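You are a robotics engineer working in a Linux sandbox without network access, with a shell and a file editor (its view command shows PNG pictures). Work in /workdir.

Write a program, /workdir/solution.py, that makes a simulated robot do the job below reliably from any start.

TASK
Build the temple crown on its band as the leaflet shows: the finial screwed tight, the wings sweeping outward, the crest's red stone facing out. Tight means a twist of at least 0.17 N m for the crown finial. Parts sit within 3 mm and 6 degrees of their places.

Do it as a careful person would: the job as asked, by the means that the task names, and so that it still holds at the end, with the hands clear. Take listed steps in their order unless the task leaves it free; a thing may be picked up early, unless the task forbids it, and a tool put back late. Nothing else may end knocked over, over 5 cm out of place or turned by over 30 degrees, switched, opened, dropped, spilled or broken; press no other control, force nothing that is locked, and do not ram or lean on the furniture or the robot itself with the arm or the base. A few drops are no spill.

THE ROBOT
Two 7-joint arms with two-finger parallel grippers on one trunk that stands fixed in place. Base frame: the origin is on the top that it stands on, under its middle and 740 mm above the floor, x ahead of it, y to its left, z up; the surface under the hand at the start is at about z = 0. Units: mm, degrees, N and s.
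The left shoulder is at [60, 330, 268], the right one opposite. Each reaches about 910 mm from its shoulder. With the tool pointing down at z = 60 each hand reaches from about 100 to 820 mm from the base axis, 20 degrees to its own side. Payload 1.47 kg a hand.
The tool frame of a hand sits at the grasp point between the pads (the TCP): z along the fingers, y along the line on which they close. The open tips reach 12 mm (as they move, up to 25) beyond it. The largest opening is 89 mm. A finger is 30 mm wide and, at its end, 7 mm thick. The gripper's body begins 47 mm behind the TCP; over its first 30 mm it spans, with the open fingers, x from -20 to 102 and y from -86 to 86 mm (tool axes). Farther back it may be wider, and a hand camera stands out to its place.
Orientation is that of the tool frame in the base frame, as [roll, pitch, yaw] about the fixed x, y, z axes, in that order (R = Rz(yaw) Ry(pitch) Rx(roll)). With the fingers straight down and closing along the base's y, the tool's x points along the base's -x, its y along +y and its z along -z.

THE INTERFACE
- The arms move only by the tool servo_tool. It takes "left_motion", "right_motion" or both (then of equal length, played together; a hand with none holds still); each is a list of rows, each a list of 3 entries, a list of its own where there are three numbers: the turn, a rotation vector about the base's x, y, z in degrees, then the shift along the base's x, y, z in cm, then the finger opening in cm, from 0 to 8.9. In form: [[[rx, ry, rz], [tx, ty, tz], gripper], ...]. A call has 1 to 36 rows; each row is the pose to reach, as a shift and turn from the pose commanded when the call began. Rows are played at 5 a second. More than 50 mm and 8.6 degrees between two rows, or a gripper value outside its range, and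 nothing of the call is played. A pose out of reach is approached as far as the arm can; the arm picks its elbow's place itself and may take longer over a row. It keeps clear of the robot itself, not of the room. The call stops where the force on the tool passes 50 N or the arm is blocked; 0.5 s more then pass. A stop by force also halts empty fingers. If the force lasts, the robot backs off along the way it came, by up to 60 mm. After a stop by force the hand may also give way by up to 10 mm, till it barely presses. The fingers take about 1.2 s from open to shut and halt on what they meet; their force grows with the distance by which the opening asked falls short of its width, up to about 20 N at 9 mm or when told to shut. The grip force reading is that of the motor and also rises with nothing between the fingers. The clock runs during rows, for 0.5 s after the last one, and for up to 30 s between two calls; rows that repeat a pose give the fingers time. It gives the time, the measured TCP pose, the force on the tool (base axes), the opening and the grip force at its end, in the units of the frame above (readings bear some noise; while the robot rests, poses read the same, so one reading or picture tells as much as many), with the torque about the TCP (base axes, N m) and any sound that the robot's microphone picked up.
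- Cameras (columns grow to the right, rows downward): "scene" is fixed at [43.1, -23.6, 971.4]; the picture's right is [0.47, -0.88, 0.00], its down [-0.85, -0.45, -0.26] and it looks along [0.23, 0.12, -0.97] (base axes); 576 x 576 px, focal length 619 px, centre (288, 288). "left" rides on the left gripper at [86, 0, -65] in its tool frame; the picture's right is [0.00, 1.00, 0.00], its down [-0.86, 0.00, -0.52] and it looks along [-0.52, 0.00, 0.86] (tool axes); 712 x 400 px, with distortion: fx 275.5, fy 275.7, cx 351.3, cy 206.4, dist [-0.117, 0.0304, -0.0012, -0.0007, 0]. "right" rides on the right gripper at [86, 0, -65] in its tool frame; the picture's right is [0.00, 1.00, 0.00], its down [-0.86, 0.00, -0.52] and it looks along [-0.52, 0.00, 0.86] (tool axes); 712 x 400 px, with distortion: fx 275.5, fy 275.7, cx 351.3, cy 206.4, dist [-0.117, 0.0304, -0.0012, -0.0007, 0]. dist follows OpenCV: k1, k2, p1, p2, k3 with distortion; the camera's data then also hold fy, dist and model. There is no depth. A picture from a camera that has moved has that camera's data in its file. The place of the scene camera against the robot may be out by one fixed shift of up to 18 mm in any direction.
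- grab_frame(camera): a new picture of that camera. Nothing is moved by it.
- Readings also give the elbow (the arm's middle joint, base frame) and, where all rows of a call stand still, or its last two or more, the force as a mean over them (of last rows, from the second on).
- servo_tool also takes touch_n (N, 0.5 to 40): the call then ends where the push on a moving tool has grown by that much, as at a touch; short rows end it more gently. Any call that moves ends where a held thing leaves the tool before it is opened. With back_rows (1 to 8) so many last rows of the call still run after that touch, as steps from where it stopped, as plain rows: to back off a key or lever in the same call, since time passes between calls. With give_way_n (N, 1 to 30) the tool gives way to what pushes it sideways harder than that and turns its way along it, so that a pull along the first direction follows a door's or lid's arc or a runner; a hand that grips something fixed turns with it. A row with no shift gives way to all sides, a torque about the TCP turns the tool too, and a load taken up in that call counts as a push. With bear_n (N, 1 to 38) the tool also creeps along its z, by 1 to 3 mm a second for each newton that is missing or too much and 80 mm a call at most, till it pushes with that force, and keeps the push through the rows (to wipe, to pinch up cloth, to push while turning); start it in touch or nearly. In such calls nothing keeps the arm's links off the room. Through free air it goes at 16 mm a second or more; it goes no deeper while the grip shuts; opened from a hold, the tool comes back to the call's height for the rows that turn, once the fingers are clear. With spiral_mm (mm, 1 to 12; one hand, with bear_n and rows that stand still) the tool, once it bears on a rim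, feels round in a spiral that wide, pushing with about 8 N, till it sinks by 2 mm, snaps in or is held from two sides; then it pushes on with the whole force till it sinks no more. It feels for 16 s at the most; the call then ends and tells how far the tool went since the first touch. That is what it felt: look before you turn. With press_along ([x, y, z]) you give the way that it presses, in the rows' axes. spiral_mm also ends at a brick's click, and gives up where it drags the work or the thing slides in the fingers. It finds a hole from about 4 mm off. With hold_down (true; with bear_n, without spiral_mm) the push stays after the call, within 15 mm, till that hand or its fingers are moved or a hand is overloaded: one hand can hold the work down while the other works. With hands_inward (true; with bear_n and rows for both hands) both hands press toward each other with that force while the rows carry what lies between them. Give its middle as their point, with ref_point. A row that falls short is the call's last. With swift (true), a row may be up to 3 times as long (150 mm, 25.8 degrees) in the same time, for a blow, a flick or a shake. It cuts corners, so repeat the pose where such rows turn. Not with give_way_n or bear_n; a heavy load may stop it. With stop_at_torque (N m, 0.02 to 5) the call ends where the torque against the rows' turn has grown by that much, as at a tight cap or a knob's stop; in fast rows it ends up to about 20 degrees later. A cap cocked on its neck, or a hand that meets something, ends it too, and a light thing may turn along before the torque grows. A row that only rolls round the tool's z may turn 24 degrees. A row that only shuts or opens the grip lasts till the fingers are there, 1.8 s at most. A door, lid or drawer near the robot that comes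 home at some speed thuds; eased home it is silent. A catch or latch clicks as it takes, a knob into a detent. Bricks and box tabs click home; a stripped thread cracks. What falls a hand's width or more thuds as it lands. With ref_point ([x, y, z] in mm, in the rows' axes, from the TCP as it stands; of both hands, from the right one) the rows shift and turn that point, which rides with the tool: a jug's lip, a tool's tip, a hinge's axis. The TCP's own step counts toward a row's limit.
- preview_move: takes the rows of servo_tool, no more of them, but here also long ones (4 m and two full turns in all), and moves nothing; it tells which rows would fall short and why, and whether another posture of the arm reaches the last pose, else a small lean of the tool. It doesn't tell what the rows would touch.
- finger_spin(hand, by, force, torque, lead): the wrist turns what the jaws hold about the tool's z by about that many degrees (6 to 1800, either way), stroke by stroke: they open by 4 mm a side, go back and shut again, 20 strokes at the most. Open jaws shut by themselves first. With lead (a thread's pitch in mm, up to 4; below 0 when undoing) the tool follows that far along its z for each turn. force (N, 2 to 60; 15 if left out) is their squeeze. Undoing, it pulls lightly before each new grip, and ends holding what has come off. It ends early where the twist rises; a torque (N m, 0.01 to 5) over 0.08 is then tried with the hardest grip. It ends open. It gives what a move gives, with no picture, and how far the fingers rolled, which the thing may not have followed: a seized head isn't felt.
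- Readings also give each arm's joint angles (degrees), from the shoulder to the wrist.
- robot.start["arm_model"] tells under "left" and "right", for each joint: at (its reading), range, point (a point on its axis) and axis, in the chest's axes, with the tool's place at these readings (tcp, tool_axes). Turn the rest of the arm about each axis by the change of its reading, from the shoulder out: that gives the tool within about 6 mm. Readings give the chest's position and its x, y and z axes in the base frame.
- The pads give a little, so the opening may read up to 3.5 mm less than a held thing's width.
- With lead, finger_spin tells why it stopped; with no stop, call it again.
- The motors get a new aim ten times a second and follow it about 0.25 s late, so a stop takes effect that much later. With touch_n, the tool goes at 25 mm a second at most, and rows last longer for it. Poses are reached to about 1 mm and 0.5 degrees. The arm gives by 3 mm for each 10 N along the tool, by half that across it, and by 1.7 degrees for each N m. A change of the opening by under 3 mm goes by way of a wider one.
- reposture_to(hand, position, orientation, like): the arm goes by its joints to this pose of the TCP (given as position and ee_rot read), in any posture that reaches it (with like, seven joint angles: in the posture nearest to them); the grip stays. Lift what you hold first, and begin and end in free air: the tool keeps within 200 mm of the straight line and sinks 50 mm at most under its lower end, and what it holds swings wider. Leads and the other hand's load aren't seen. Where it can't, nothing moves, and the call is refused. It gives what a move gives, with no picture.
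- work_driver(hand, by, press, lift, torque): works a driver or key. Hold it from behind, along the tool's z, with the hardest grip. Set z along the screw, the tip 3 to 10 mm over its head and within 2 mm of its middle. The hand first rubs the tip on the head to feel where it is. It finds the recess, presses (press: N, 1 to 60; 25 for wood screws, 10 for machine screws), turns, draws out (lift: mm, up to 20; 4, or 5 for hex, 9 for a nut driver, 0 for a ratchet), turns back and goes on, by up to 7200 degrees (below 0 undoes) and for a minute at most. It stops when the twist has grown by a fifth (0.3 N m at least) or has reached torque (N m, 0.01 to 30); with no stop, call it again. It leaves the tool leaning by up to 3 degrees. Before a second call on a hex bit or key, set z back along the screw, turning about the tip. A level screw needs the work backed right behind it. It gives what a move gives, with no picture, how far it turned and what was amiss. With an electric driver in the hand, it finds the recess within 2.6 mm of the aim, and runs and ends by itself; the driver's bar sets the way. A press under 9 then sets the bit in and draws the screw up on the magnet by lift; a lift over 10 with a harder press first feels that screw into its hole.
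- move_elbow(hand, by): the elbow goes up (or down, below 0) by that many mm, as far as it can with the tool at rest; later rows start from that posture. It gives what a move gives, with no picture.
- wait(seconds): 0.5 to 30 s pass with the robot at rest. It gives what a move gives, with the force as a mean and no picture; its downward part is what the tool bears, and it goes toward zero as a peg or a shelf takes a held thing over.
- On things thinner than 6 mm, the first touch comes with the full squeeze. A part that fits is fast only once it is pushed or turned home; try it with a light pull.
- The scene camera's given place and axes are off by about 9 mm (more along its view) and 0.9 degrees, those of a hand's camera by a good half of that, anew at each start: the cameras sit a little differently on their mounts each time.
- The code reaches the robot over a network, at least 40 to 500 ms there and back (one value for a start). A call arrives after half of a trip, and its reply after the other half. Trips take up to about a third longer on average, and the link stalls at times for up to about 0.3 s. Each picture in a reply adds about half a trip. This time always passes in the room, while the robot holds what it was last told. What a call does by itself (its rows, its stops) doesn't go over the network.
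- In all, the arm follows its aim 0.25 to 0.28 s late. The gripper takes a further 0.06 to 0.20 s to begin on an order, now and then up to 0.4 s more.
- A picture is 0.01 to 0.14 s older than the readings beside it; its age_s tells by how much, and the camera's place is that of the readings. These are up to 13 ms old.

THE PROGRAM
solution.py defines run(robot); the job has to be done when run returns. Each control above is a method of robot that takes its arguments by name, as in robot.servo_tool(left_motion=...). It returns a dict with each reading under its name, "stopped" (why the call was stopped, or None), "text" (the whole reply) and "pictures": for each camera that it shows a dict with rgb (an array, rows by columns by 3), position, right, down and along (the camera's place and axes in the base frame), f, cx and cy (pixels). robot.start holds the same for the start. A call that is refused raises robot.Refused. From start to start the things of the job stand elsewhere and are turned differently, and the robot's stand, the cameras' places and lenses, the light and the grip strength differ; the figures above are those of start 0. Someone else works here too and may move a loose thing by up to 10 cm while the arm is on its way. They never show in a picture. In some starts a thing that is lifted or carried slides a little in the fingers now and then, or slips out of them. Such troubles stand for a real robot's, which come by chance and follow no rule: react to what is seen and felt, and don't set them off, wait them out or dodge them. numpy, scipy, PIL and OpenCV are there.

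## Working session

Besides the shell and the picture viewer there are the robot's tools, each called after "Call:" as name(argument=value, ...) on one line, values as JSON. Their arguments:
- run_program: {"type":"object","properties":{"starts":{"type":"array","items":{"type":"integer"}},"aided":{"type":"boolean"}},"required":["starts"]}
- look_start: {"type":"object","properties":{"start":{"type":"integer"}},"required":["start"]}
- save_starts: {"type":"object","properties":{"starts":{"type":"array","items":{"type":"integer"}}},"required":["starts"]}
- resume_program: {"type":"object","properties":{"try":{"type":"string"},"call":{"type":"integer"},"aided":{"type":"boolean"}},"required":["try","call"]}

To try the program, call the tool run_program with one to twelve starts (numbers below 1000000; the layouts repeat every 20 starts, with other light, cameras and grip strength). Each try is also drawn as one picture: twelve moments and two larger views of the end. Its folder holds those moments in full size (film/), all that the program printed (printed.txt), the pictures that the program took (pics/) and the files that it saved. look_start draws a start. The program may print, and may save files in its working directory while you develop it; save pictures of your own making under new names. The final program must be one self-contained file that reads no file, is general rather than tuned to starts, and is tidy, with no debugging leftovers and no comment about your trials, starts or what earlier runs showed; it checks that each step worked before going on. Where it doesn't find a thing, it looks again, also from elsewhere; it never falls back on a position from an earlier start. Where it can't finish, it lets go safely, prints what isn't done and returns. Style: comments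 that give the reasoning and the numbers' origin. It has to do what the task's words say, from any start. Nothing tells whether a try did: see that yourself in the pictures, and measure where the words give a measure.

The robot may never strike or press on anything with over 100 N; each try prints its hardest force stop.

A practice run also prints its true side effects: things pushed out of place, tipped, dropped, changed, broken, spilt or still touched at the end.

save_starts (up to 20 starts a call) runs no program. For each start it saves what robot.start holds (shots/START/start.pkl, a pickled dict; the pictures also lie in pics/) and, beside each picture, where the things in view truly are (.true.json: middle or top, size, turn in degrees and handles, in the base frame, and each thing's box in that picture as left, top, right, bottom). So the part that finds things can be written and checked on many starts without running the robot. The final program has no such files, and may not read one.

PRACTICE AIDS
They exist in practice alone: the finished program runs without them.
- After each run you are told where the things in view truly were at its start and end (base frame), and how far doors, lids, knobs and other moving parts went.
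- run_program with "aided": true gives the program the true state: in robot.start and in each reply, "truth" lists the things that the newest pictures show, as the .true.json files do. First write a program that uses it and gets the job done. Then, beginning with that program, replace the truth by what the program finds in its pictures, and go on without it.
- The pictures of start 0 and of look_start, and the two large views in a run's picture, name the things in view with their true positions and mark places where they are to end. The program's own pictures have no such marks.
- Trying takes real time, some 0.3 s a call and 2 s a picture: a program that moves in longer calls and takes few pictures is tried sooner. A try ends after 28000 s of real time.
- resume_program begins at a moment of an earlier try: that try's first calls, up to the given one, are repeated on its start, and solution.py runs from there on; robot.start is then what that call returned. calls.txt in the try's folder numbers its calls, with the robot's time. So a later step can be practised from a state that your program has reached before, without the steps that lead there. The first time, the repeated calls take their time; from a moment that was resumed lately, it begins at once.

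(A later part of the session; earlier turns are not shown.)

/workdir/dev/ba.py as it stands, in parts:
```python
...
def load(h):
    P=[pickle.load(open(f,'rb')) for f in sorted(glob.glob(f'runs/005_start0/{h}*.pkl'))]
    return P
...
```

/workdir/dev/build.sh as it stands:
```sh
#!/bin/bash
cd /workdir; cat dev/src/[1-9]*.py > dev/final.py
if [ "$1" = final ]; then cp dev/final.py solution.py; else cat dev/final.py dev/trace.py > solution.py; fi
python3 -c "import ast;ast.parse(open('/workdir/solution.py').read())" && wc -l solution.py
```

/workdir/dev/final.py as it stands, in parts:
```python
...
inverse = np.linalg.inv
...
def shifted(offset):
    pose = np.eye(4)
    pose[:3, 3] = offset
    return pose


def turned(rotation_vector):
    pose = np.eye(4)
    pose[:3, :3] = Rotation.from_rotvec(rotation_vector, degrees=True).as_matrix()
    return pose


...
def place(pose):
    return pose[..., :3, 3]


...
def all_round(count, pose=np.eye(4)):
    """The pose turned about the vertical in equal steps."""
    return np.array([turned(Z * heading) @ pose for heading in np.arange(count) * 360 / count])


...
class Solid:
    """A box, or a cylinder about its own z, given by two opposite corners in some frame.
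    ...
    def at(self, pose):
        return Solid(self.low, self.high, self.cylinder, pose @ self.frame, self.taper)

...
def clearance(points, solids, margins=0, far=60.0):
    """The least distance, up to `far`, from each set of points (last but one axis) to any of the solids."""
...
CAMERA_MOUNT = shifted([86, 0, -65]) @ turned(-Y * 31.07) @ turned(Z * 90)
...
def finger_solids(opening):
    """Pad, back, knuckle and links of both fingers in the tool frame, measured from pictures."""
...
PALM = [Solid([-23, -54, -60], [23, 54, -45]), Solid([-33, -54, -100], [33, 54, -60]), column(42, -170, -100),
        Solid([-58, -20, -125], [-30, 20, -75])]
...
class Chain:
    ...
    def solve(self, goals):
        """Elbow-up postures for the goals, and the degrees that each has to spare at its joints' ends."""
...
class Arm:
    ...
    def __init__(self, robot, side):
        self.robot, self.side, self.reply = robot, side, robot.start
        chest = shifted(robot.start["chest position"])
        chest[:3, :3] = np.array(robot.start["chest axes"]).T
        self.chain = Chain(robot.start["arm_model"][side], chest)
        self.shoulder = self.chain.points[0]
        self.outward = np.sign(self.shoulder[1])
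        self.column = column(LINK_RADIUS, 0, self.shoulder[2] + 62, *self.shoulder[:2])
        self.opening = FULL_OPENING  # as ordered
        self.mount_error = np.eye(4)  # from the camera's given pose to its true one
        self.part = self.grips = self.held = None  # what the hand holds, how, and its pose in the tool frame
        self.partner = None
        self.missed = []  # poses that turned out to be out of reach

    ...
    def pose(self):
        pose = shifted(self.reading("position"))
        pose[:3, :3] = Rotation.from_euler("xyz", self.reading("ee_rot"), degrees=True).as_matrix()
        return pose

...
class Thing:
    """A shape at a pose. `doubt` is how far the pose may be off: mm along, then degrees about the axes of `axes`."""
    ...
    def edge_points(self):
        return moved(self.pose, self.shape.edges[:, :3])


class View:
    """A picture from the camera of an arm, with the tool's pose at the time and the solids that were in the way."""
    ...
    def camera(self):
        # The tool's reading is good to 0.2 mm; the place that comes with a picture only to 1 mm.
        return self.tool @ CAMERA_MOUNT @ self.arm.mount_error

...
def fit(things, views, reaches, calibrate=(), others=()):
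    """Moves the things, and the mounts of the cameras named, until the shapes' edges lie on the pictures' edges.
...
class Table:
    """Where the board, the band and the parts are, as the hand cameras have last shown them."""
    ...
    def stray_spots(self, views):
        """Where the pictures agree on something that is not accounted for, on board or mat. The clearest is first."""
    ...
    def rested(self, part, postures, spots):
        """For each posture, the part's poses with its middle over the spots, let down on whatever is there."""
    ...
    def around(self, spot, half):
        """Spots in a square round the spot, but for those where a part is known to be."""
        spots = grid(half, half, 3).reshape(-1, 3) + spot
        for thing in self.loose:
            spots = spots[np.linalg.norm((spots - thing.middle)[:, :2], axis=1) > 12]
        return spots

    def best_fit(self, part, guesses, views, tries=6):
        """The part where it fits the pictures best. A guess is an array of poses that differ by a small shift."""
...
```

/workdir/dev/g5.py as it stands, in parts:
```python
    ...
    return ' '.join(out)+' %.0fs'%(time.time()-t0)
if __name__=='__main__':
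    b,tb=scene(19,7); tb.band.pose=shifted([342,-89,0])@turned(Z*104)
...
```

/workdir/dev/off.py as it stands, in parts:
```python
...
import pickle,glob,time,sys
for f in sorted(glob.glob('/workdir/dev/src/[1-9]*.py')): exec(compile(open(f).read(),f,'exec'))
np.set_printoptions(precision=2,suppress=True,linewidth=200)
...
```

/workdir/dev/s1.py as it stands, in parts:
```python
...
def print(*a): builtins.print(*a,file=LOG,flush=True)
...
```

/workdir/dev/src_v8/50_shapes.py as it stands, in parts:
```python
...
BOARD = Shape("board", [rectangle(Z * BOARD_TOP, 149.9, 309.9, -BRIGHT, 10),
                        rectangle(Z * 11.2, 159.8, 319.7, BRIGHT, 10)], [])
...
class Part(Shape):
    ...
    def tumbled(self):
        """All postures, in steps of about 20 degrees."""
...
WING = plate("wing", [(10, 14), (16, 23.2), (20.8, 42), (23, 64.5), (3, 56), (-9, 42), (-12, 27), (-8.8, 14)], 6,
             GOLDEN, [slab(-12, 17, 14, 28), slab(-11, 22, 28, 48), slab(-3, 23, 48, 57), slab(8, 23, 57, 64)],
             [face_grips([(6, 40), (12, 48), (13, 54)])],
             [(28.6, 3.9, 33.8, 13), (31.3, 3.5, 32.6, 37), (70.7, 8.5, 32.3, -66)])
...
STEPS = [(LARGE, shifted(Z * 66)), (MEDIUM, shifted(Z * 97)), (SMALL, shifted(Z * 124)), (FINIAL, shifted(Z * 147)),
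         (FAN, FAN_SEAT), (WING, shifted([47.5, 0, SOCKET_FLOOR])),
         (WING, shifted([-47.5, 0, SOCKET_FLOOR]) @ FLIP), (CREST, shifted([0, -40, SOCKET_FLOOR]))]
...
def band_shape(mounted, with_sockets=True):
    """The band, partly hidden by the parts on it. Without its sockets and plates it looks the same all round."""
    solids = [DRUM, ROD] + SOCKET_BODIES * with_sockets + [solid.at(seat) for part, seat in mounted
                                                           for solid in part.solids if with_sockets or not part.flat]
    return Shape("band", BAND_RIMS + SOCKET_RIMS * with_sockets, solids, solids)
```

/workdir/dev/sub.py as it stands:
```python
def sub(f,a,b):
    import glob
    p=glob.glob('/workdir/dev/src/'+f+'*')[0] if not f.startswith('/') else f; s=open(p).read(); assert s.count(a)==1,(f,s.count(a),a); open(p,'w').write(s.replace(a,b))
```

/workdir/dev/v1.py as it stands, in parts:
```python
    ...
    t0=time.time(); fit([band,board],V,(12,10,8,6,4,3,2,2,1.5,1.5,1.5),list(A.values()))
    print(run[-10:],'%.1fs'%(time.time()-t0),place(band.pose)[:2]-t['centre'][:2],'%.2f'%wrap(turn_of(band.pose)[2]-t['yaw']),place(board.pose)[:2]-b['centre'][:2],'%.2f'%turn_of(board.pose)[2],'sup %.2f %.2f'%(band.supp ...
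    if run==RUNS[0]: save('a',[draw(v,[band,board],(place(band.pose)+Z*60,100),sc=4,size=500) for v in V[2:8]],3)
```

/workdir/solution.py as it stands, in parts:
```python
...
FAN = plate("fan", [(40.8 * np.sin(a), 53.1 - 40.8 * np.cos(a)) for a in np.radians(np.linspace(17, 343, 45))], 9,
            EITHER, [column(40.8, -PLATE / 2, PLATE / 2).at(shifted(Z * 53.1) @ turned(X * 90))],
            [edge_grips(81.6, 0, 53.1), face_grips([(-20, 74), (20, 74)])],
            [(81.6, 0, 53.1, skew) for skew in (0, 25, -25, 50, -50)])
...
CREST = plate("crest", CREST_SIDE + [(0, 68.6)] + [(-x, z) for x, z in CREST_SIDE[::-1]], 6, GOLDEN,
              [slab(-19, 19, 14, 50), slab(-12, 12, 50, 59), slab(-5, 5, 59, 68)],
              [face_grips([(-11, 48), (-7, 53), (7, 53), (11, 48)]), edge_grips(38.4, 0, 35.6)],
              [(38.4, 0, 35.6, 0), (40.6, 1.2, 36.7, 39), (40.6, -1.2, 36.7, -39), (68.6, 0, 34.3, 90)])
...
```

View /tmp/m108.png

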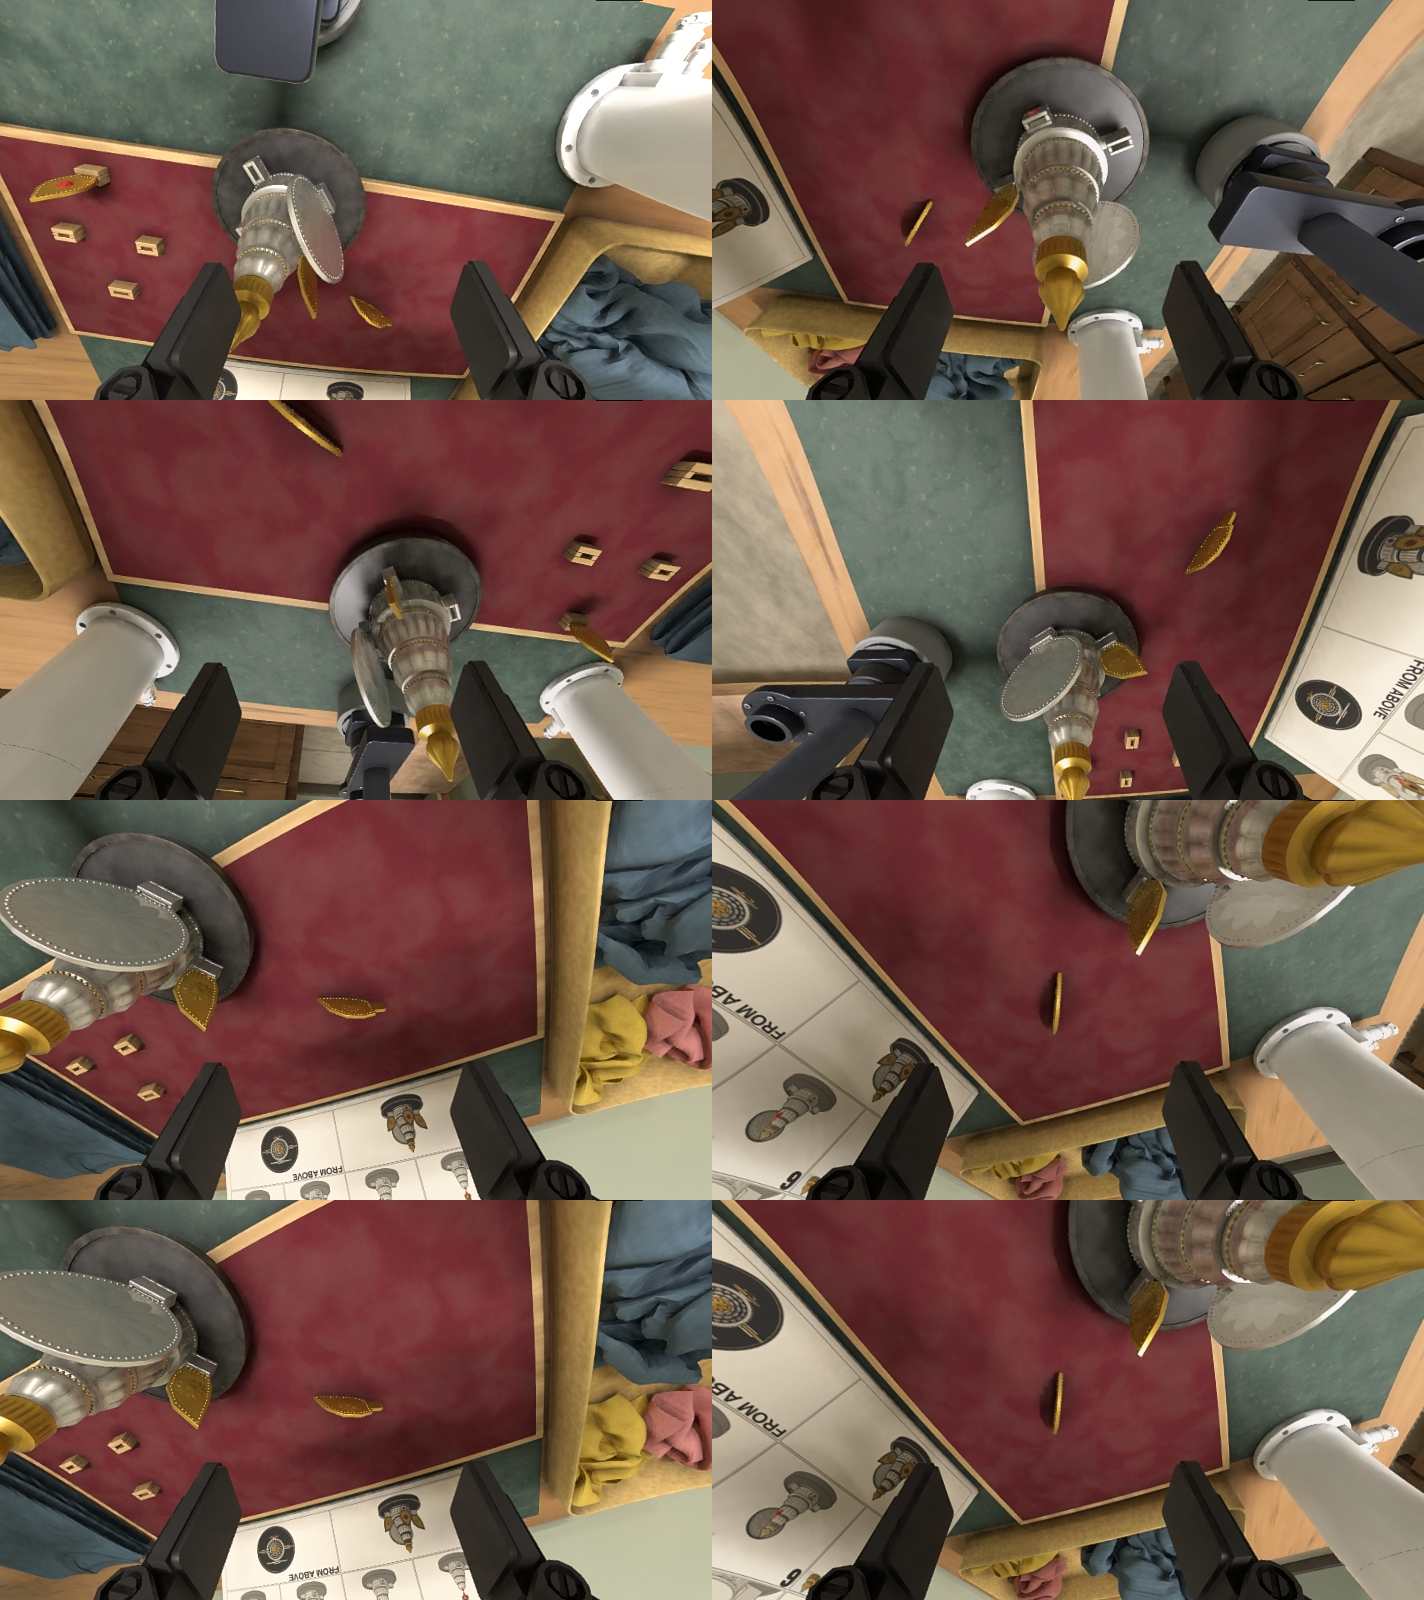

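```bash
cd /workdir && grep -n -A22 'def standing' dev/src/50_shapes.py; grep -n -B1 -A8 '^WING' dev/src/50_shapes.py; cat > dev/y1.py <<'EOF'
import glob,json,time,sys
for f in sorted(glob.glob('/workdir/dev/src/[1-9]*.py')): exec(compile(open(f).read(),f,'exec'))
np.set_printoptions(precision=2,suppress=True,linewidth=200)
class FA:
    def __init__(s,side): s.side=side; s.mount_error=np.eye(4); s.shoulder=np.array([60,330 if side=='left' else -330,268.])
A={h:FA(h) for h in('left','right')}
d='/workdir/runs/047_start108/pics/'
def V(n,h='left'):
    p=json.load(open(d+f'{n:03d}_{h}.json')); p['rgb']=cv2.imread(d+f'{n:03d}_{h}.png')[:,:,::-1].copy()
    C=shifted(p['position']); C[:3,:3]=Rotation.from_matrix(np.array([p['right'],p['down'],p['along']]).T).as_matrix()
    tool=C@inverse(CAMERA_MOUNT)
    return View(p,A[h],tool,[s.at(tool) for s in PALM[:2]+finger_solids(89)])
cv=[V(n) for n in(28,32,37,43,49,56,62,68)]
band=Thing(band_shape([]),shifted([190,10,0])@turned(Z*34),(3,3,0,0,0,3)); board=Thing(BOARD,shifted([320,0,0]),(3,3,0,0,0,1))
fit([band,board],cv,(16,12,8,5,3,2,1.5,1.5),[A['left']]); print(band.support,place(band.pose),place(A['left'].mount_error))
tb=Table(list(A.values())); tb.board=board; tb.mounted=list(STEPS[:6]); tb.band=Thing(band_shape(tb.mounted),band.pose)
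SETS=[(1268,1273,1278,1283),(1434,1439,1444,1449),(1622,1627,1632,1637),(1814,1819,1824,1829),(2007,2012,2017,2022),(2198,2204,2209,2214),(2393,2398,2403,2408),(2579,2584,2589,2594)]
if __name__=='__main__':
  for s in SETS[1::2]:
    near=[V(n) for n in s]; t=time.time()
    spots=tb.stray_spots(near); spot=spots[0]*[1,1,0]+Z*25
    th=tb.best_fit(WING,tb.rested(WING,WING.tumbled(),tb.around(spot,30)),near,60)
    floors = [Solid(floor.low + 3 * (X + Y), floor.high - 3 * (X + Y), floor.cylinder, floor.frame) for floor in tb.floors()]
    print(s[0],spot,'sup %.2f'%th.support,th.middle,'y',th.pose[:3,1],'z',th.pose[:3,2],'clear',clearance(th.edge_points()[None], floors),'%.0fs'%(time.time()-t),flush=True)
EOF
timeout 200 python3 dev/y1.py
```

```text
57:    def standing(self):
58-        """The usual postures: in a holder, square to the board; else upright, astride the board's edge or upturned."""
59-        return all_round(4) if self.flat else [turned(-Y * tilt) for tilt in (0, 20, 180)]
60-
61-    def tumbled(self):
62-        """All postures, in steps of about 20 degrees."""
63-        tilts = range(0, 91, 18) if self in (FAN, CREST) else range(0, 181, 20)  # their two sides have one outline
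64-        leans = [lean for tilt in tilts
65-                 for lean in all_round(max(1, round(18 * np.sin(np.radians(tilt)))), turned(Y * tilt))]
66-        if not self.flat:
67-            return leans
68-        return [lean @ turn for lean in leans for turn in all_round(4 if self is FAN else 20, turned(X * 90))]
69-
70-
71-def grip_at(point, orientation, width, side, depth):
72-    """The tool pose that has the point `depth` behind the fingertips and `side` off the pads' middle."""
73-    return shifted(point) @ orientation @ shifted([-side, 0, depth - fingertip(width)])
74-
75-
76-def round_part(name, edges, solids, cores, waist):
77-    """A turned part, held across its widest ring, `waist` above its foot."""
78-    width, grips = 2 * solids[0].half[0], []
79-    for tilt in (0, 15, -15, 30, -30, 40, -40, 50, -50, 60, -60):
166-# A wing sweeps toward its +x.
167:WING = plate("wing", [(10, 14), (16, 23.2), (20.8, 42), (23, 64.5), (3, 56), (-9, 42), (-12, 27), (-8.8, 14)], 6,
168-             GOLDEN, [slab(-12, 17, 14, 28), slab(-11, 22, 28, 48), slab(-3, 23, 48, 57), slab(8, 23, 57, 64)],
169-             [face_grips([(6, 40), (12, 48), (13, 54)])],
170-             [(28.6, 3.9, 33.8, 13), (31.3, 3.5, 32.6, 37), (70.7, 8.5, 32.3, -66)])
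171-CREST_SIDE = [(9.8, 14), (16.8, 24), (19.2, 35.6), (14.4, 49.3)]
172-CREST = plate("crest", CREST_SIDE + [(0, 68.6)] + [(-x, z) for x, z in CREST_SIDE[::-1]], 6, GOLDEN,
173-              [slab(-19, 19, 14, 50), slab(-12, 12, 50, 59), slab(-5, 5, 59, 68)],
174-              [face_grips([(-11, 48), (-7, 53), (7, 53), (11, 48)]), edge_grips(38.4, 0, 35.6)],
175-              [(38.4, 0, 35.6, 0), (40.6, 1.2, 36.7, 39), (40.6, -1.2, 36.7, -39), (68.6, 0, 34.3, 90)])
0.7983144949608987 [190.05   9.98  -0.  ] [1.41 2.08 1.45]
1434 [ 187.98 -208.64   25.  ] sup 0.53 [ 185.49 -203.59   45.7 ] y [ 0.93 -0.31 -0.19] z [ 0.19 -0.04  0.98] clear [1.7] 20s
1814 [ 354.38 -201.79   25.  ] sup 0.72 [ 356.71 -198.79   28.68] y [-0.64  0.01 -0.77] z [ 0.62 -0.59 -0.52] clear [1.93] 21s
2198 [ 192.82 -215.97   25.  ] sup 0.50 [ 193.25 -201.05   54.55] y [-0.99  0.12  0.05] z [ 0.03  0.59 -0.81] clear [6.8] 26s
2579 [ 189.62 -207.25   25.  ] sup 0.54 [ 195.98 -198.53   47.78] y [0.99 0.05 0.11] z [-0.12  0.09  0.99] clear [2.92] 27s
```

```bash
cd /workdir && sed -i 's/spot=spots\[0\]\*/spot=min(spots,key=lambda s:np.linalg.norm(s-[335,105,20]))*/; s/SETS\[1::2\]/SETS[int(sys.argv[1])::4]+SETS[int(sys.argv[1])+1::4][:1]/' dev/y1.py && (timeout 120 python3 dev/y1.py 1 > /tmp/a1 & timeout 120 python3 dev/y1.py 3 > /tmp/a2; wait); cat /tmp/a1 /tmp/a2
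```

```text
0.7983144949608987 [190.05   9.98  -0.  ] [1.41 2.08 1.45]
1434 [ 276.92 -159.34   25.  ] sup 0.36 [ 281.8  -146.63   28.1 ] y [ 0.23  0.28 -0.93] z [0.18 0.93 0.32] clear [2.11] 34s
2198 [ 275.08 -150.1    25.  ] sup 0.60 [ 283.66 -140.99   37.2 ] y [-0.98 -0.    0.22] z [-0.18 -0.59 -0.79] clear [4.64] 14s
1622 [ 275.73 -150.76   25.  ] sup 0.62 [ 284.66 -136.1    40.3 ] y [ 0.98 -0.01 -0.22] z [0.13 0.81 0.57] clear [1.08] 15s
0.7983144949608987 [190.05   9.98  -0.  ] [1.41 2.08 1.45]
1814 [ 275.49 -156.4    25.  ] sup 0.36 [ 272.26 -132.16   32.22] y [ 0.96 -0.01 -0.27] z [0.08 0.96 0.27] clear [0.61] 30s
2579 [ 276.84 -154.94   25.  ] sup 0.38 [ 277.65 -132.94   32.71] y [-0.65 -0.06  0.76] z [-0.59 -0.6  -0.55] clear [5.31] 24s
2007 [ 276.92 -155.2    25.  ] sup 0.32 [ 279.85 -143.62   32.17] y [-0.53 -0.35  0.77] z [-0.51 -0.6  -0.62] clear [1.16] 22s
```

```bash
cd /workdir && python3 - <<'EOF'
s=open('dev/y1.py').read()
i=s.index('    spots=tb.stray'); j=s.index('\n',i)
s=s[:i]+"""    Ms=[np.eye(3)-np.outer(v.camera[:3,2],v.camera[:3,2]) for v in near]; spot=np.linalg.solve(sum(Ms),sum(M@place(v.camera) for M,v in zip(Ms,near)))"""+s[j:]
open('dev/y1.py','w').write(s)
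EOF
(timeout 120 python3 dev/y1.py 1 > /tmp/a1 & timeout 120 python3 dev/y1.py 3 > /tmp/a2; wait); cat /tmp/a1 /tmp/a2
```

```text
0.7983144949608987 [190.05   9.98  -0.  ] [1.41 2.08 1.45]
1434 [325.57 118.84  29.84] sup 0.50 [329.32 123.37  29.23] y [-0.88  0.48 -0.01] z [-0.48 -0.88 -0.06] clear [0.2] 24s
2198 [185.08  66.67  27.95] sup 0.32 [205.12  97.78  66.67] y [-0.78 -0.05  0.63] z [0.6  0.23 0.77] clear [8.88] 22s
1622 [184.66  68.64  29.26] sup 0.27 [191.01 104.62  46.49] y [-0.78 -0.09  0.62] z [-0.62 -0.03 -0.79] clear [4.02] 21s
0.7983144949608987 [190.05   9.98  -0.  ] [1.41 2.08 1.45]
1814 [183.8   67.84  28.77] sup 0.34 [199.53  40.41  62.19] y [-0.11 -0.85 -0.51] z [ 0.97 -0.21  0.15] clear [12.65] 25s
2579 [326.39 120.07  29.06] sup 0.80 [329.   123.43  25.21] y [ 0.87 -0.49  0.  ] z [-0.47 -0.84  0.27] clear [0.75] 24s
2007 [326.45 121.42  31.37] sup 0.36 [336.48 119.42  13.91] y [-0.24  0.12 -0.96] z [-0.26 -0.96 -0.05] clear [-4.38] 21s
```

```bash
cd /workdir && grep -n -A22 '^def plate' dev/src/50_shapes.py; sed -n 36,56p dev/src/50_shapes.py; cat > dev/y2.py <<'EOF'
__name__='x'
exec(open('/workdir/dev/y1.py').read())
mode=sys.argv[1]
def tumbled(self):
    tilts = range(0, 181, 18)
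    leans = [lean for tilt in tilts for lean in all_round(max(1, round(18 * np.sin(np.radians(tilt)))), turned(Y * tilt))]
    return [lean @ turn for lean in leans for turn in all_round(20, turned(X * 90))]
if mode=='b': WING.points=WING.edges[:,:3]; print(WING.points.min(axis=0),len(WING.points))
for s in [SETS[1],SETS[4],(1670,1675,1680,1685),(1862,1867,1872,1877)]:
    near=[V(n) for n in s]; t=time.time()
    Ms=[np.eye(3)-np.outer(v.camera[:3,2],v.camera[:3,2]) for v in near]; spot=np.linalg.solve(sum(Ms),sum(M@place(v.camera) for M,v in zip(Ms,near)))
    th=tb.best_fit(WING,tb.rested(WING,tumbled(WING),tb.around(spot,30)),near,60)
    print(mode,s[0],spot,'sup %.2f'%th.support,th.middle,'y',th.pose[:3,1],'z',th.pose[:3,2],'%.0fs'%(time.time()-t),flush=True)
EOF
(timeout 130 python3 dev/y2.py a > /tmp/a1 & timeout 130 python3 dev/y2.py b > /tmp/a2; wait); cat /tmp/a1 /tmp/a2
```

```text
144:def plate(name, corners, tab, tone, solids, grips, chords):
145-    """A flat ornament on a 14 mm tab; `tab` is half its width.
146-
147-    It can be pinched across the chords (length, middle x, middle z, skew), whose ends have nearly parallel edges.
148-    """
149-    edges = [lenient(cutout(tab_corners(tab) + corners + tab_corners(tab)[:1], tone))]
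150-    return Part(name, edges, solids + [slab(-tab, tab, 0, 14)], [], grips,
151-                [edge_pinches(*chord) for chord in chords] + [rim_pinches(tab_corners(tab) + corners)], flat=True)
152-
153-
154-LARGE = tier("large tier", [(28.2, 0), (29.2, 13), (26.3, 24.4), (24, 31)])
155-MEDIUM = tier("medium tier", [(22, 0), (23, 12.4), (20.4, 20.8), (18, 27)])
156-SMALL = tier("small tier", [(15.8, 0), (16.6, 10.4), (13.9, 17.6), (11.6, 23)])
157-FINIAL_BODY = [column(12.2, 0, 13), column(7.1, 13, 29)]
158-FINIAL_PROFILE = [(0, 0), (12.2, 0), (12.2, 13), (7.1, 16.8), (10, 25), (7, 30), (3.2, 36), (0.6, 42)]
159-FINIAL = round_part("finial", [lenient(wall(FINIAL_PROFILE, GOLDEN))],
160-                    FINIAL_BODY + [column(10, 18, 30), column(5, 30, 42)], FINIAL_BODY, 9)
161-FAN = plate("fan", [(40.8 * np.sin(a), 53.1 - 40.8 * np.cos(a)) for a in np.radians(np.linspace(17, 343, 45))], 9,
162-            EITHER, [column(40.8, -PLATE / 2, PLATE / 2).at(shifted(Z * 53.1) @ turned(X * 90))],
163-            [edge_grips(81.6, 0, 53.1), face_grips([(-20, 74), (20, 74)])],
164-            [(81.6, 0, 53.1, skew) for skew in (0, 25, -25, 50, -50)])
165-FAN_TAB = Shape("tab", [cutout(tab_corners(9), EITHER)], FAN.solids[1:], FAN.solids[:1])
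166-# A wing sweeps toward its +x.
        self.release = min(width + (5 if width == PLATE else 9), FULL_OPENING)


class Part(Shape):
    """A shape that can be handled: a flat one, or else a turned one.

    Its `grips` are firm; its `pinches` use only a corner of the pads, for when it has fallen over.
    """

    def __init__(self, name, edges, solids, cores, grips, pinches, flat):
        super().__init__(name, edges, solids, cores)
        self.grips, self.pinches, self.flat = grips, pinches, flat
        self.spins = all_round(1 if flat else 24)  # the turns that leave it the same

    def in_holder(self, pose):
        """Nothing else keeps a plate upright on the board."""
        return self.flat and pose[2, 2] > 0.98 and pose[2, 3] < BOARD_TOP + 8

    def covers(self, pose):
        return [HOLDER.at(pose)] if self.in_holder(pose) else []

0.7983144949608987 [190.05   9.98  -0.  ] [1.41 2.08 1.45]
a 1434 [325.57 118.84  29.84] sup 0.80 [329.16 123.45  25.19] y [ 0.87 -0.49  0.  ] z [-0.47 -0.84  0.27] 21s
a 2007 [326.45 121.42  31.37] sup 0.36 [336.48 119.37  13.85] y [-0.24  0.12 -0.96] z [-0.26 -0.96 -0.05] 19s
a 1670 [326.85 119.89  28.88] sup 0.40 [328.12 122.08  28.65] y [-0.85  0.53  0.01] z [-0.53 -0.84 -0.16] 27s
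a 1862 [325.86 118.5   30.15] sup 0.82 [329.08 123.45  25.14] y [ 0.87 -0.49 -0.  ] z [-0.47 -0.84  0.27] 36s
0.7983144949608987 [190.05   9.98  -0.  ] [1.41 2.08 1.45]
[-11.79  -2.     0.  ] 160
b 1434 [325.57 118.84  29.84] sup 0.67 [327.88 120.87  25.12] y [-0.87  0.49 -0.01] z [0.44 0.8  0.39] 23s
b 2007 [326.45 121.42  31.37] sup 0.63 [327.77 120.86  24.95] y [-0.87  0.49 -0.01] z [0.44 0.8  0.41] 24s
b 1670 [326.85 119.89  28.88] sup 0.67 [328.26 121.93  24.88] y [-0.87  0.49  0.  ] z [0.45 0.81 0.38] 28s
b 1862 [325.86 118.5   30.15] sup 0.69 [327.6  120.8   25.06] y [-0.87  0.49  0.  ] z [0.45 0.8  0.41] 36s
```

```bash
cd /workdir && python3 - <<'EOF'
exec(open('/workdir/dev/sub.py').read())
sub('50','''        """All postures, in steps of about 20 degrees."""
        tilts = range(0, 91, 18) if self in (FAN, CREST) else range(0, 181, 20)  # their two sides have one outline
''','''        """All postures, in steps of about 20 degrees. A plate can rest on its edge, so its steps meet 90 degrees."""
        most = 90 if self in (FAN, CREST) else 180  # their two sides have one outline
        tilts = range(0, most + 1, 18 if self.flat else 20)
''')
EOF
dev/build.sh final && awk 'length>120' solution.py | wc -l && python3 -m py_compile solution.py && diff solution.py dev/solution_v8.py; python3 -c "
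import solution as s
print([len(p.tumbled()) for p in (s.FAN,s.CREST,s.WING,s.SMALL)])"; cp solution.py dev/solution_v9.py
```

```text
1847 solution.py
0
873,875c873,874
<         """All postures, in steps of about 20 degrees. A plate can rest on its edge, so its steps meet 90 degrees."""
<         most = 90 if self in (FAN, CREST) else 180  # their two sides have one outline
<         tilts = range(0, most + 1, 18 if self.flat else 20)
---
>         """All postures, in steps of about 20 degrees."""
>         tilts = range(0, 91, 18) if self in (FAN, CREST) else range(0, 181, 20)  # their two sides have one outline
[272, 1360, 2360, 106]
```

Call:
run_program(starts=[110,111,112,113])

```text
start 110: the program ran to its end; ended at 1269 s after 692 calls; force stops 0; side effects: none; picture: runs/048_start110/film.png
truly, at the start (base frame, mm): bedded crown band middle [372.0, 6.0, 85.0], turned -179.0 degrees; large crown tier middle [139.0, 110.0, 22.0], turned 175.0 degrees; medium crown tier middle [340.0, 170.0, 26.0], turned -141.0 degrees; small crown tier middle [395.0, 274.0, 24.0], turned 45.0 degrees; round crown fan middle [355.0, -150.0, 60.0], turned -90.0 degrees; leaf crest middle [195.0, -150.0, 48.0], turned -90.0 degrees; crown wing middle [275.0, -105.0, 46.0], turned -90.0 degrees; crown wing middle [275.0, -205.0, 46.0], turned -90.0 degrees; crown finial middle [251.0, 131.0, 33.0], turned -36.0 degrees; red work board middle [320.0, 50.0, 13.0], turned -90.0 degrees; crown leaflet middle [603.0, 51.0, 133.0], turned -89.0 degrees; yellow polishing cloth middle [541.0, 441.0, 20.0]; blue work t-shirt middle [299.0, 490.0, 50.0]; washing basket middle [385.0, 494.0, 30.0], turned -90.0 degrees; folded blue t-shirt middle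 [345.0, -436.0, 29.0], turned -90.0 degrees; folded blue t-shirt middle [359.0, -434.0, 9.0], turned -91.0 degrees
truly, at the end (base frame, mm): bedded crown band middle [372.0, 6.0, 85.0], turned -179.0 degrees; large crown tier middle [372.0, 5.0, 81.0], turned -108.0 degrees; medium crown tier middle [372.0, 7.0, 110.0], turned -40.0 degrees; small crown tier middle [372.0, 5.0, 135.0], turned 8.0 degrees; round crown fan middle [373.0, -34.0, 94.0], turned -180.0 degrees; leaf crest middle [372.0, 46.0, 82.0], turned -178.0 degrees; crown wing middle [319.0, 5.0, 80.0], turned -179.0 degrees; crown wing middle [424.0, 8.0, 80.0], turned 1.0 degrees; crown finial middle [372.0, 6.0, 168.0], turned 12.0 degrees; folded blue t-shirt middle [345.0, -436.0, 29.0], turned -90.0 degrees
The crown is built.

start 111: the program ran to its end; ended at 1654 s after 864 calls; force stops 0; side effects: none; picture: runs/048_start111/film.png
truly, at the start (base frame, mm): bedded crown band middle [167.0, -112.0, 85.0], turned -105.0 degrees; large crown tier middle [350.0, -127.0, 28.0], turned 6.0 degrees; medium crown tier middle [124.0, 46.0, 14.0], turned -126.0 degrees; small crown tier middle [177.0, 173.0, 24.0], turned -10.0 degrees; round crown fan middle [355.0, -250.0, 60.0], turned -90.0 degrees; leaf crest middle [195.0, -250.0, 48.0], turned -90.0 degrees; crown wing middle [275.0, -205.0, 46.0], turned -90.0 degrees; crown wing middle [275.0, -305.0, 46.0], turned -90.0 degrees; crown finial middle [398.0, 241.0, 33.0], turned -104.0 degrees; folded blue t-shirt middle [345.0, -536.0, 29.0], turned -90.0 degrees; folded blue t-shirt middle [359.0, -534.0, 9.0], turned -91.0 degrees; crown leaflet middle [608.0, -37.0, 133.0], turned -88.0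 degrees; red work board middle [320.0, -50.0, 13.0], turned -90.0 degrees
truly, at the end (base frame, mm): bedded crown band middle [167.0, -112.0, 85.0], turned -105.0 degrees; large crown tier middle [167.0, -112.0, 81.0], turned -134.0 degrees; medium crown tier middle [166.0, -111.0, 110.0], turned -94.0 degrees; small crown tier middle [167.0, -113.0, 135.0], turned -29.0 degrees; round crown fan middle [207.0, -123.0, 94.0], turned -105.0 degrees; leaf crest middle [128.0, -101.0, 82.0], turned -105.0 degrees; crown wing middle [153.0, -162.0, 80.0], turned -105.0 degrees; crown wing middle [181.0, -61.0, 80.0], turned 75.0 degrees; crown finial middle [167.0, -112.0, 168.0], turned 102.0 degrees; wooden cloth tray middle [355.0, 595.0, 10.0], turned 0.0 degrees; folded blue t-shirt middle [345.0, -536.0, 29.0], turned -90.0 degrees; folded blue t-shirt middle [359.0, -534.0, 9.0], turned -91.0 degrees
truly, parts that move: red gift box inner wall turns from 90 (shut) to 0 (open) degrees: -0 at the start, -0 to -0 on the way, -0 at the end; red gift box left front ear turns from 90 (shut) to 0 (open) degrees: -0 at the start, -0 to -0 on the way, -0 at the end; red gift box wall top turns from 90 (shut) to 0 (open) degrees: -0 at the start, -0 to -0 on the way, -0 at the end
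Trouble: the small tier is no longer where it was
Trouble: the fan had to be set upright
Trouble: the crest had to be put down for a new grip
The crown is built.

start 112: the program ran to its end; ended at 1453 s after 837 calls; force stops 0; side effects: none; picture: runs/048_start112/film.png
truly, at the start (base frame, mm): bedded crown band middle [222.0, -73.0, 85.0], turned 104.0 degrees; large crown tier middle [415.0, 93.0, 28.0], turned 179.0 degrees; medium crown tier middle [389.0, 230.0, 26.0], turned 116.0 degrees; small crown tier middle [412.0, -42.0, 24.0], turned -118.0 degrees; round crown fan middle [355.0, -250.0, 60.0], turned -90.0 degrees; leaf crest middle [195.0, -250.0, 48.0], turned -90.0 degrees; crown wing middle [275.0, -205.0, 46.0], turned -90.0 degrees; crown wing middle [275.0, -305.0, 46.0], turned -90.0 degrees; crown finial middle [427.0, 155.0, 33.0], turned -87.0 degrees; crown leaflet middle [609.0, -99.0, 133.0], turned -91.0 degrees; red work board middle [320.0, -50.0, 13.0], turned -90.0 degrees; folded blue t-shirt middle [346.0, -536.0, 29.0], turned -89.0 degrees; folded blue t-shirt middle [359.0, -534.0, 9.0], turned -91.0 degrees
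truly, at the end (base frame, mm): bedded crown band middle [222.0, -73.0, 85.0], turned 104.0 degrees; large crown tier middle [223.0, -73.0, 81.0], turned 65.0 degrees; medium crown tier middle [221.0, -73.0, 110.0], turned -146.0 degrees; small crown tier middle [222.0, -72.0, 135.0], turned 102.0 degrees; round crown fan middle [183.0, -83.0, 94.0], turned -76.0 degrees; leaf crest middle [261.0, -63.0, 82.0], turned 104.0 degrees; crown wing middle [235.0, -124.0, 80.0], turned -76.0 degrees; crown wing middle [210.0, -22.0, 80.0], turned 103.0 degrees; crown finial middle [222.0, -73.0, 168.0], turned -65.0 degrees; wooden cloth tray middle [355.0, 595.0, 10.0], turned 0.0 degrees; folded blue t-shirt middle [346.0, -536.0, 29.0], turned -89.0 degrees; folded blue t-shirt middle [359.0, -534.0, 9.0], turned -91.0 degrees
truly, parts that move: red gift box inner wall turns from 90 (shut) to 0 (open) degrees: -0 at the start, -0 to -0 on the way, -0 at the end; red gift box wall top turns from 90 (shut) to 0 (open) degrees: -0 at the start, -0 to -0 on the way, -0 at the end
Trouble: the medium tier is no longer where it was
Trouble: the left arm was stopped on its way: stopped (left hand): the held thing left the tool; the commanded pose is now the measured one
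The crown is built.

start 113: the program ran to its end; ended at 1236 s after 720 calls; force stops 0; side effects: none; picture: runs/048_start113/film.png
truly, at the start (base frame, mm): bedded crown band middle [184.0, -17.0, 85.0], turned 16.0 degrees; large crown tier middle [406.0, 166.0, 28.0], turned 82.0 degrees; medium crown tier middle [415.0, -59.0, 26.0], turned -84.0 degrees; small crown tier middle [123.0, 145.0, 12.0], turned 81.0 degrees; round crown fan middle [355.0, -200.0, 60.0], turned -90.0 degrees; leaf crest middle [195.0, -200.0, 48.0], turned -90.0 degrees; crown wing middle [275.0, -155.0, 46.0], turned -90.0 degrees; crown wing middle [275.0, -255.0, 46.0], turned -90.0 degrees; crown finial middle [244.0, 298.0, 33.0], turned 106.0 degrees; red work board middle [320.0, 0.0, 13.0], turned -90.0 degrees; crown leaflet middle [600.0, -69.0, 133.0], turned -92.0 degrees; folded blue t-shirt middle [345.0, -486.0, 29.0], turned -90.0 degrees
truly, at the end (base frame, mm): bedded crown band middle [184.0, -17.0, 85.0], turned 16.0 degrees; large crown tier middle [183.0, -17.0, 81.0], turned 105.0 degrees; medium crown tier middle [184.0, -17.0, 110.0], turned 118.0 degrees; small crown tier middle [184.0, -16.0, 135.0], turned -71.0 degrees; round crown fan middle [173.0, 22.0, 94.0], turned 16.0 degrees; leaf crest middle [195.0, -55.0, 82.0], turned 16.0 degrees; crown wing middle [234.0, -3.0, 80.0], turned 17.0 degrees; crown wing middle [134.0, -31.0, 80.0], turned -164.0 degrees; crown finial middle [184.0, -17.0, 168.0], turned 180.0 degrees; wooden cloth tray middle [355.0, 645.0, 10.0], turned 0.0 degrees; folded blue t-shirt middle [345.0, -486.0, 29.0], turned -90.0 degrees; blue work t-shirt middle [299.0, 440.0, 50.0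]; folded blue t-shirt middle [359.0, -484.0, 9.0], turned -91.0 degrees
truly, parts that move: red gift box inner wall turns from 90 (shut) to 0 (open) degrees: -0 at the start, -0 to -0 on the way, -0 at the end
The crown is built.
```

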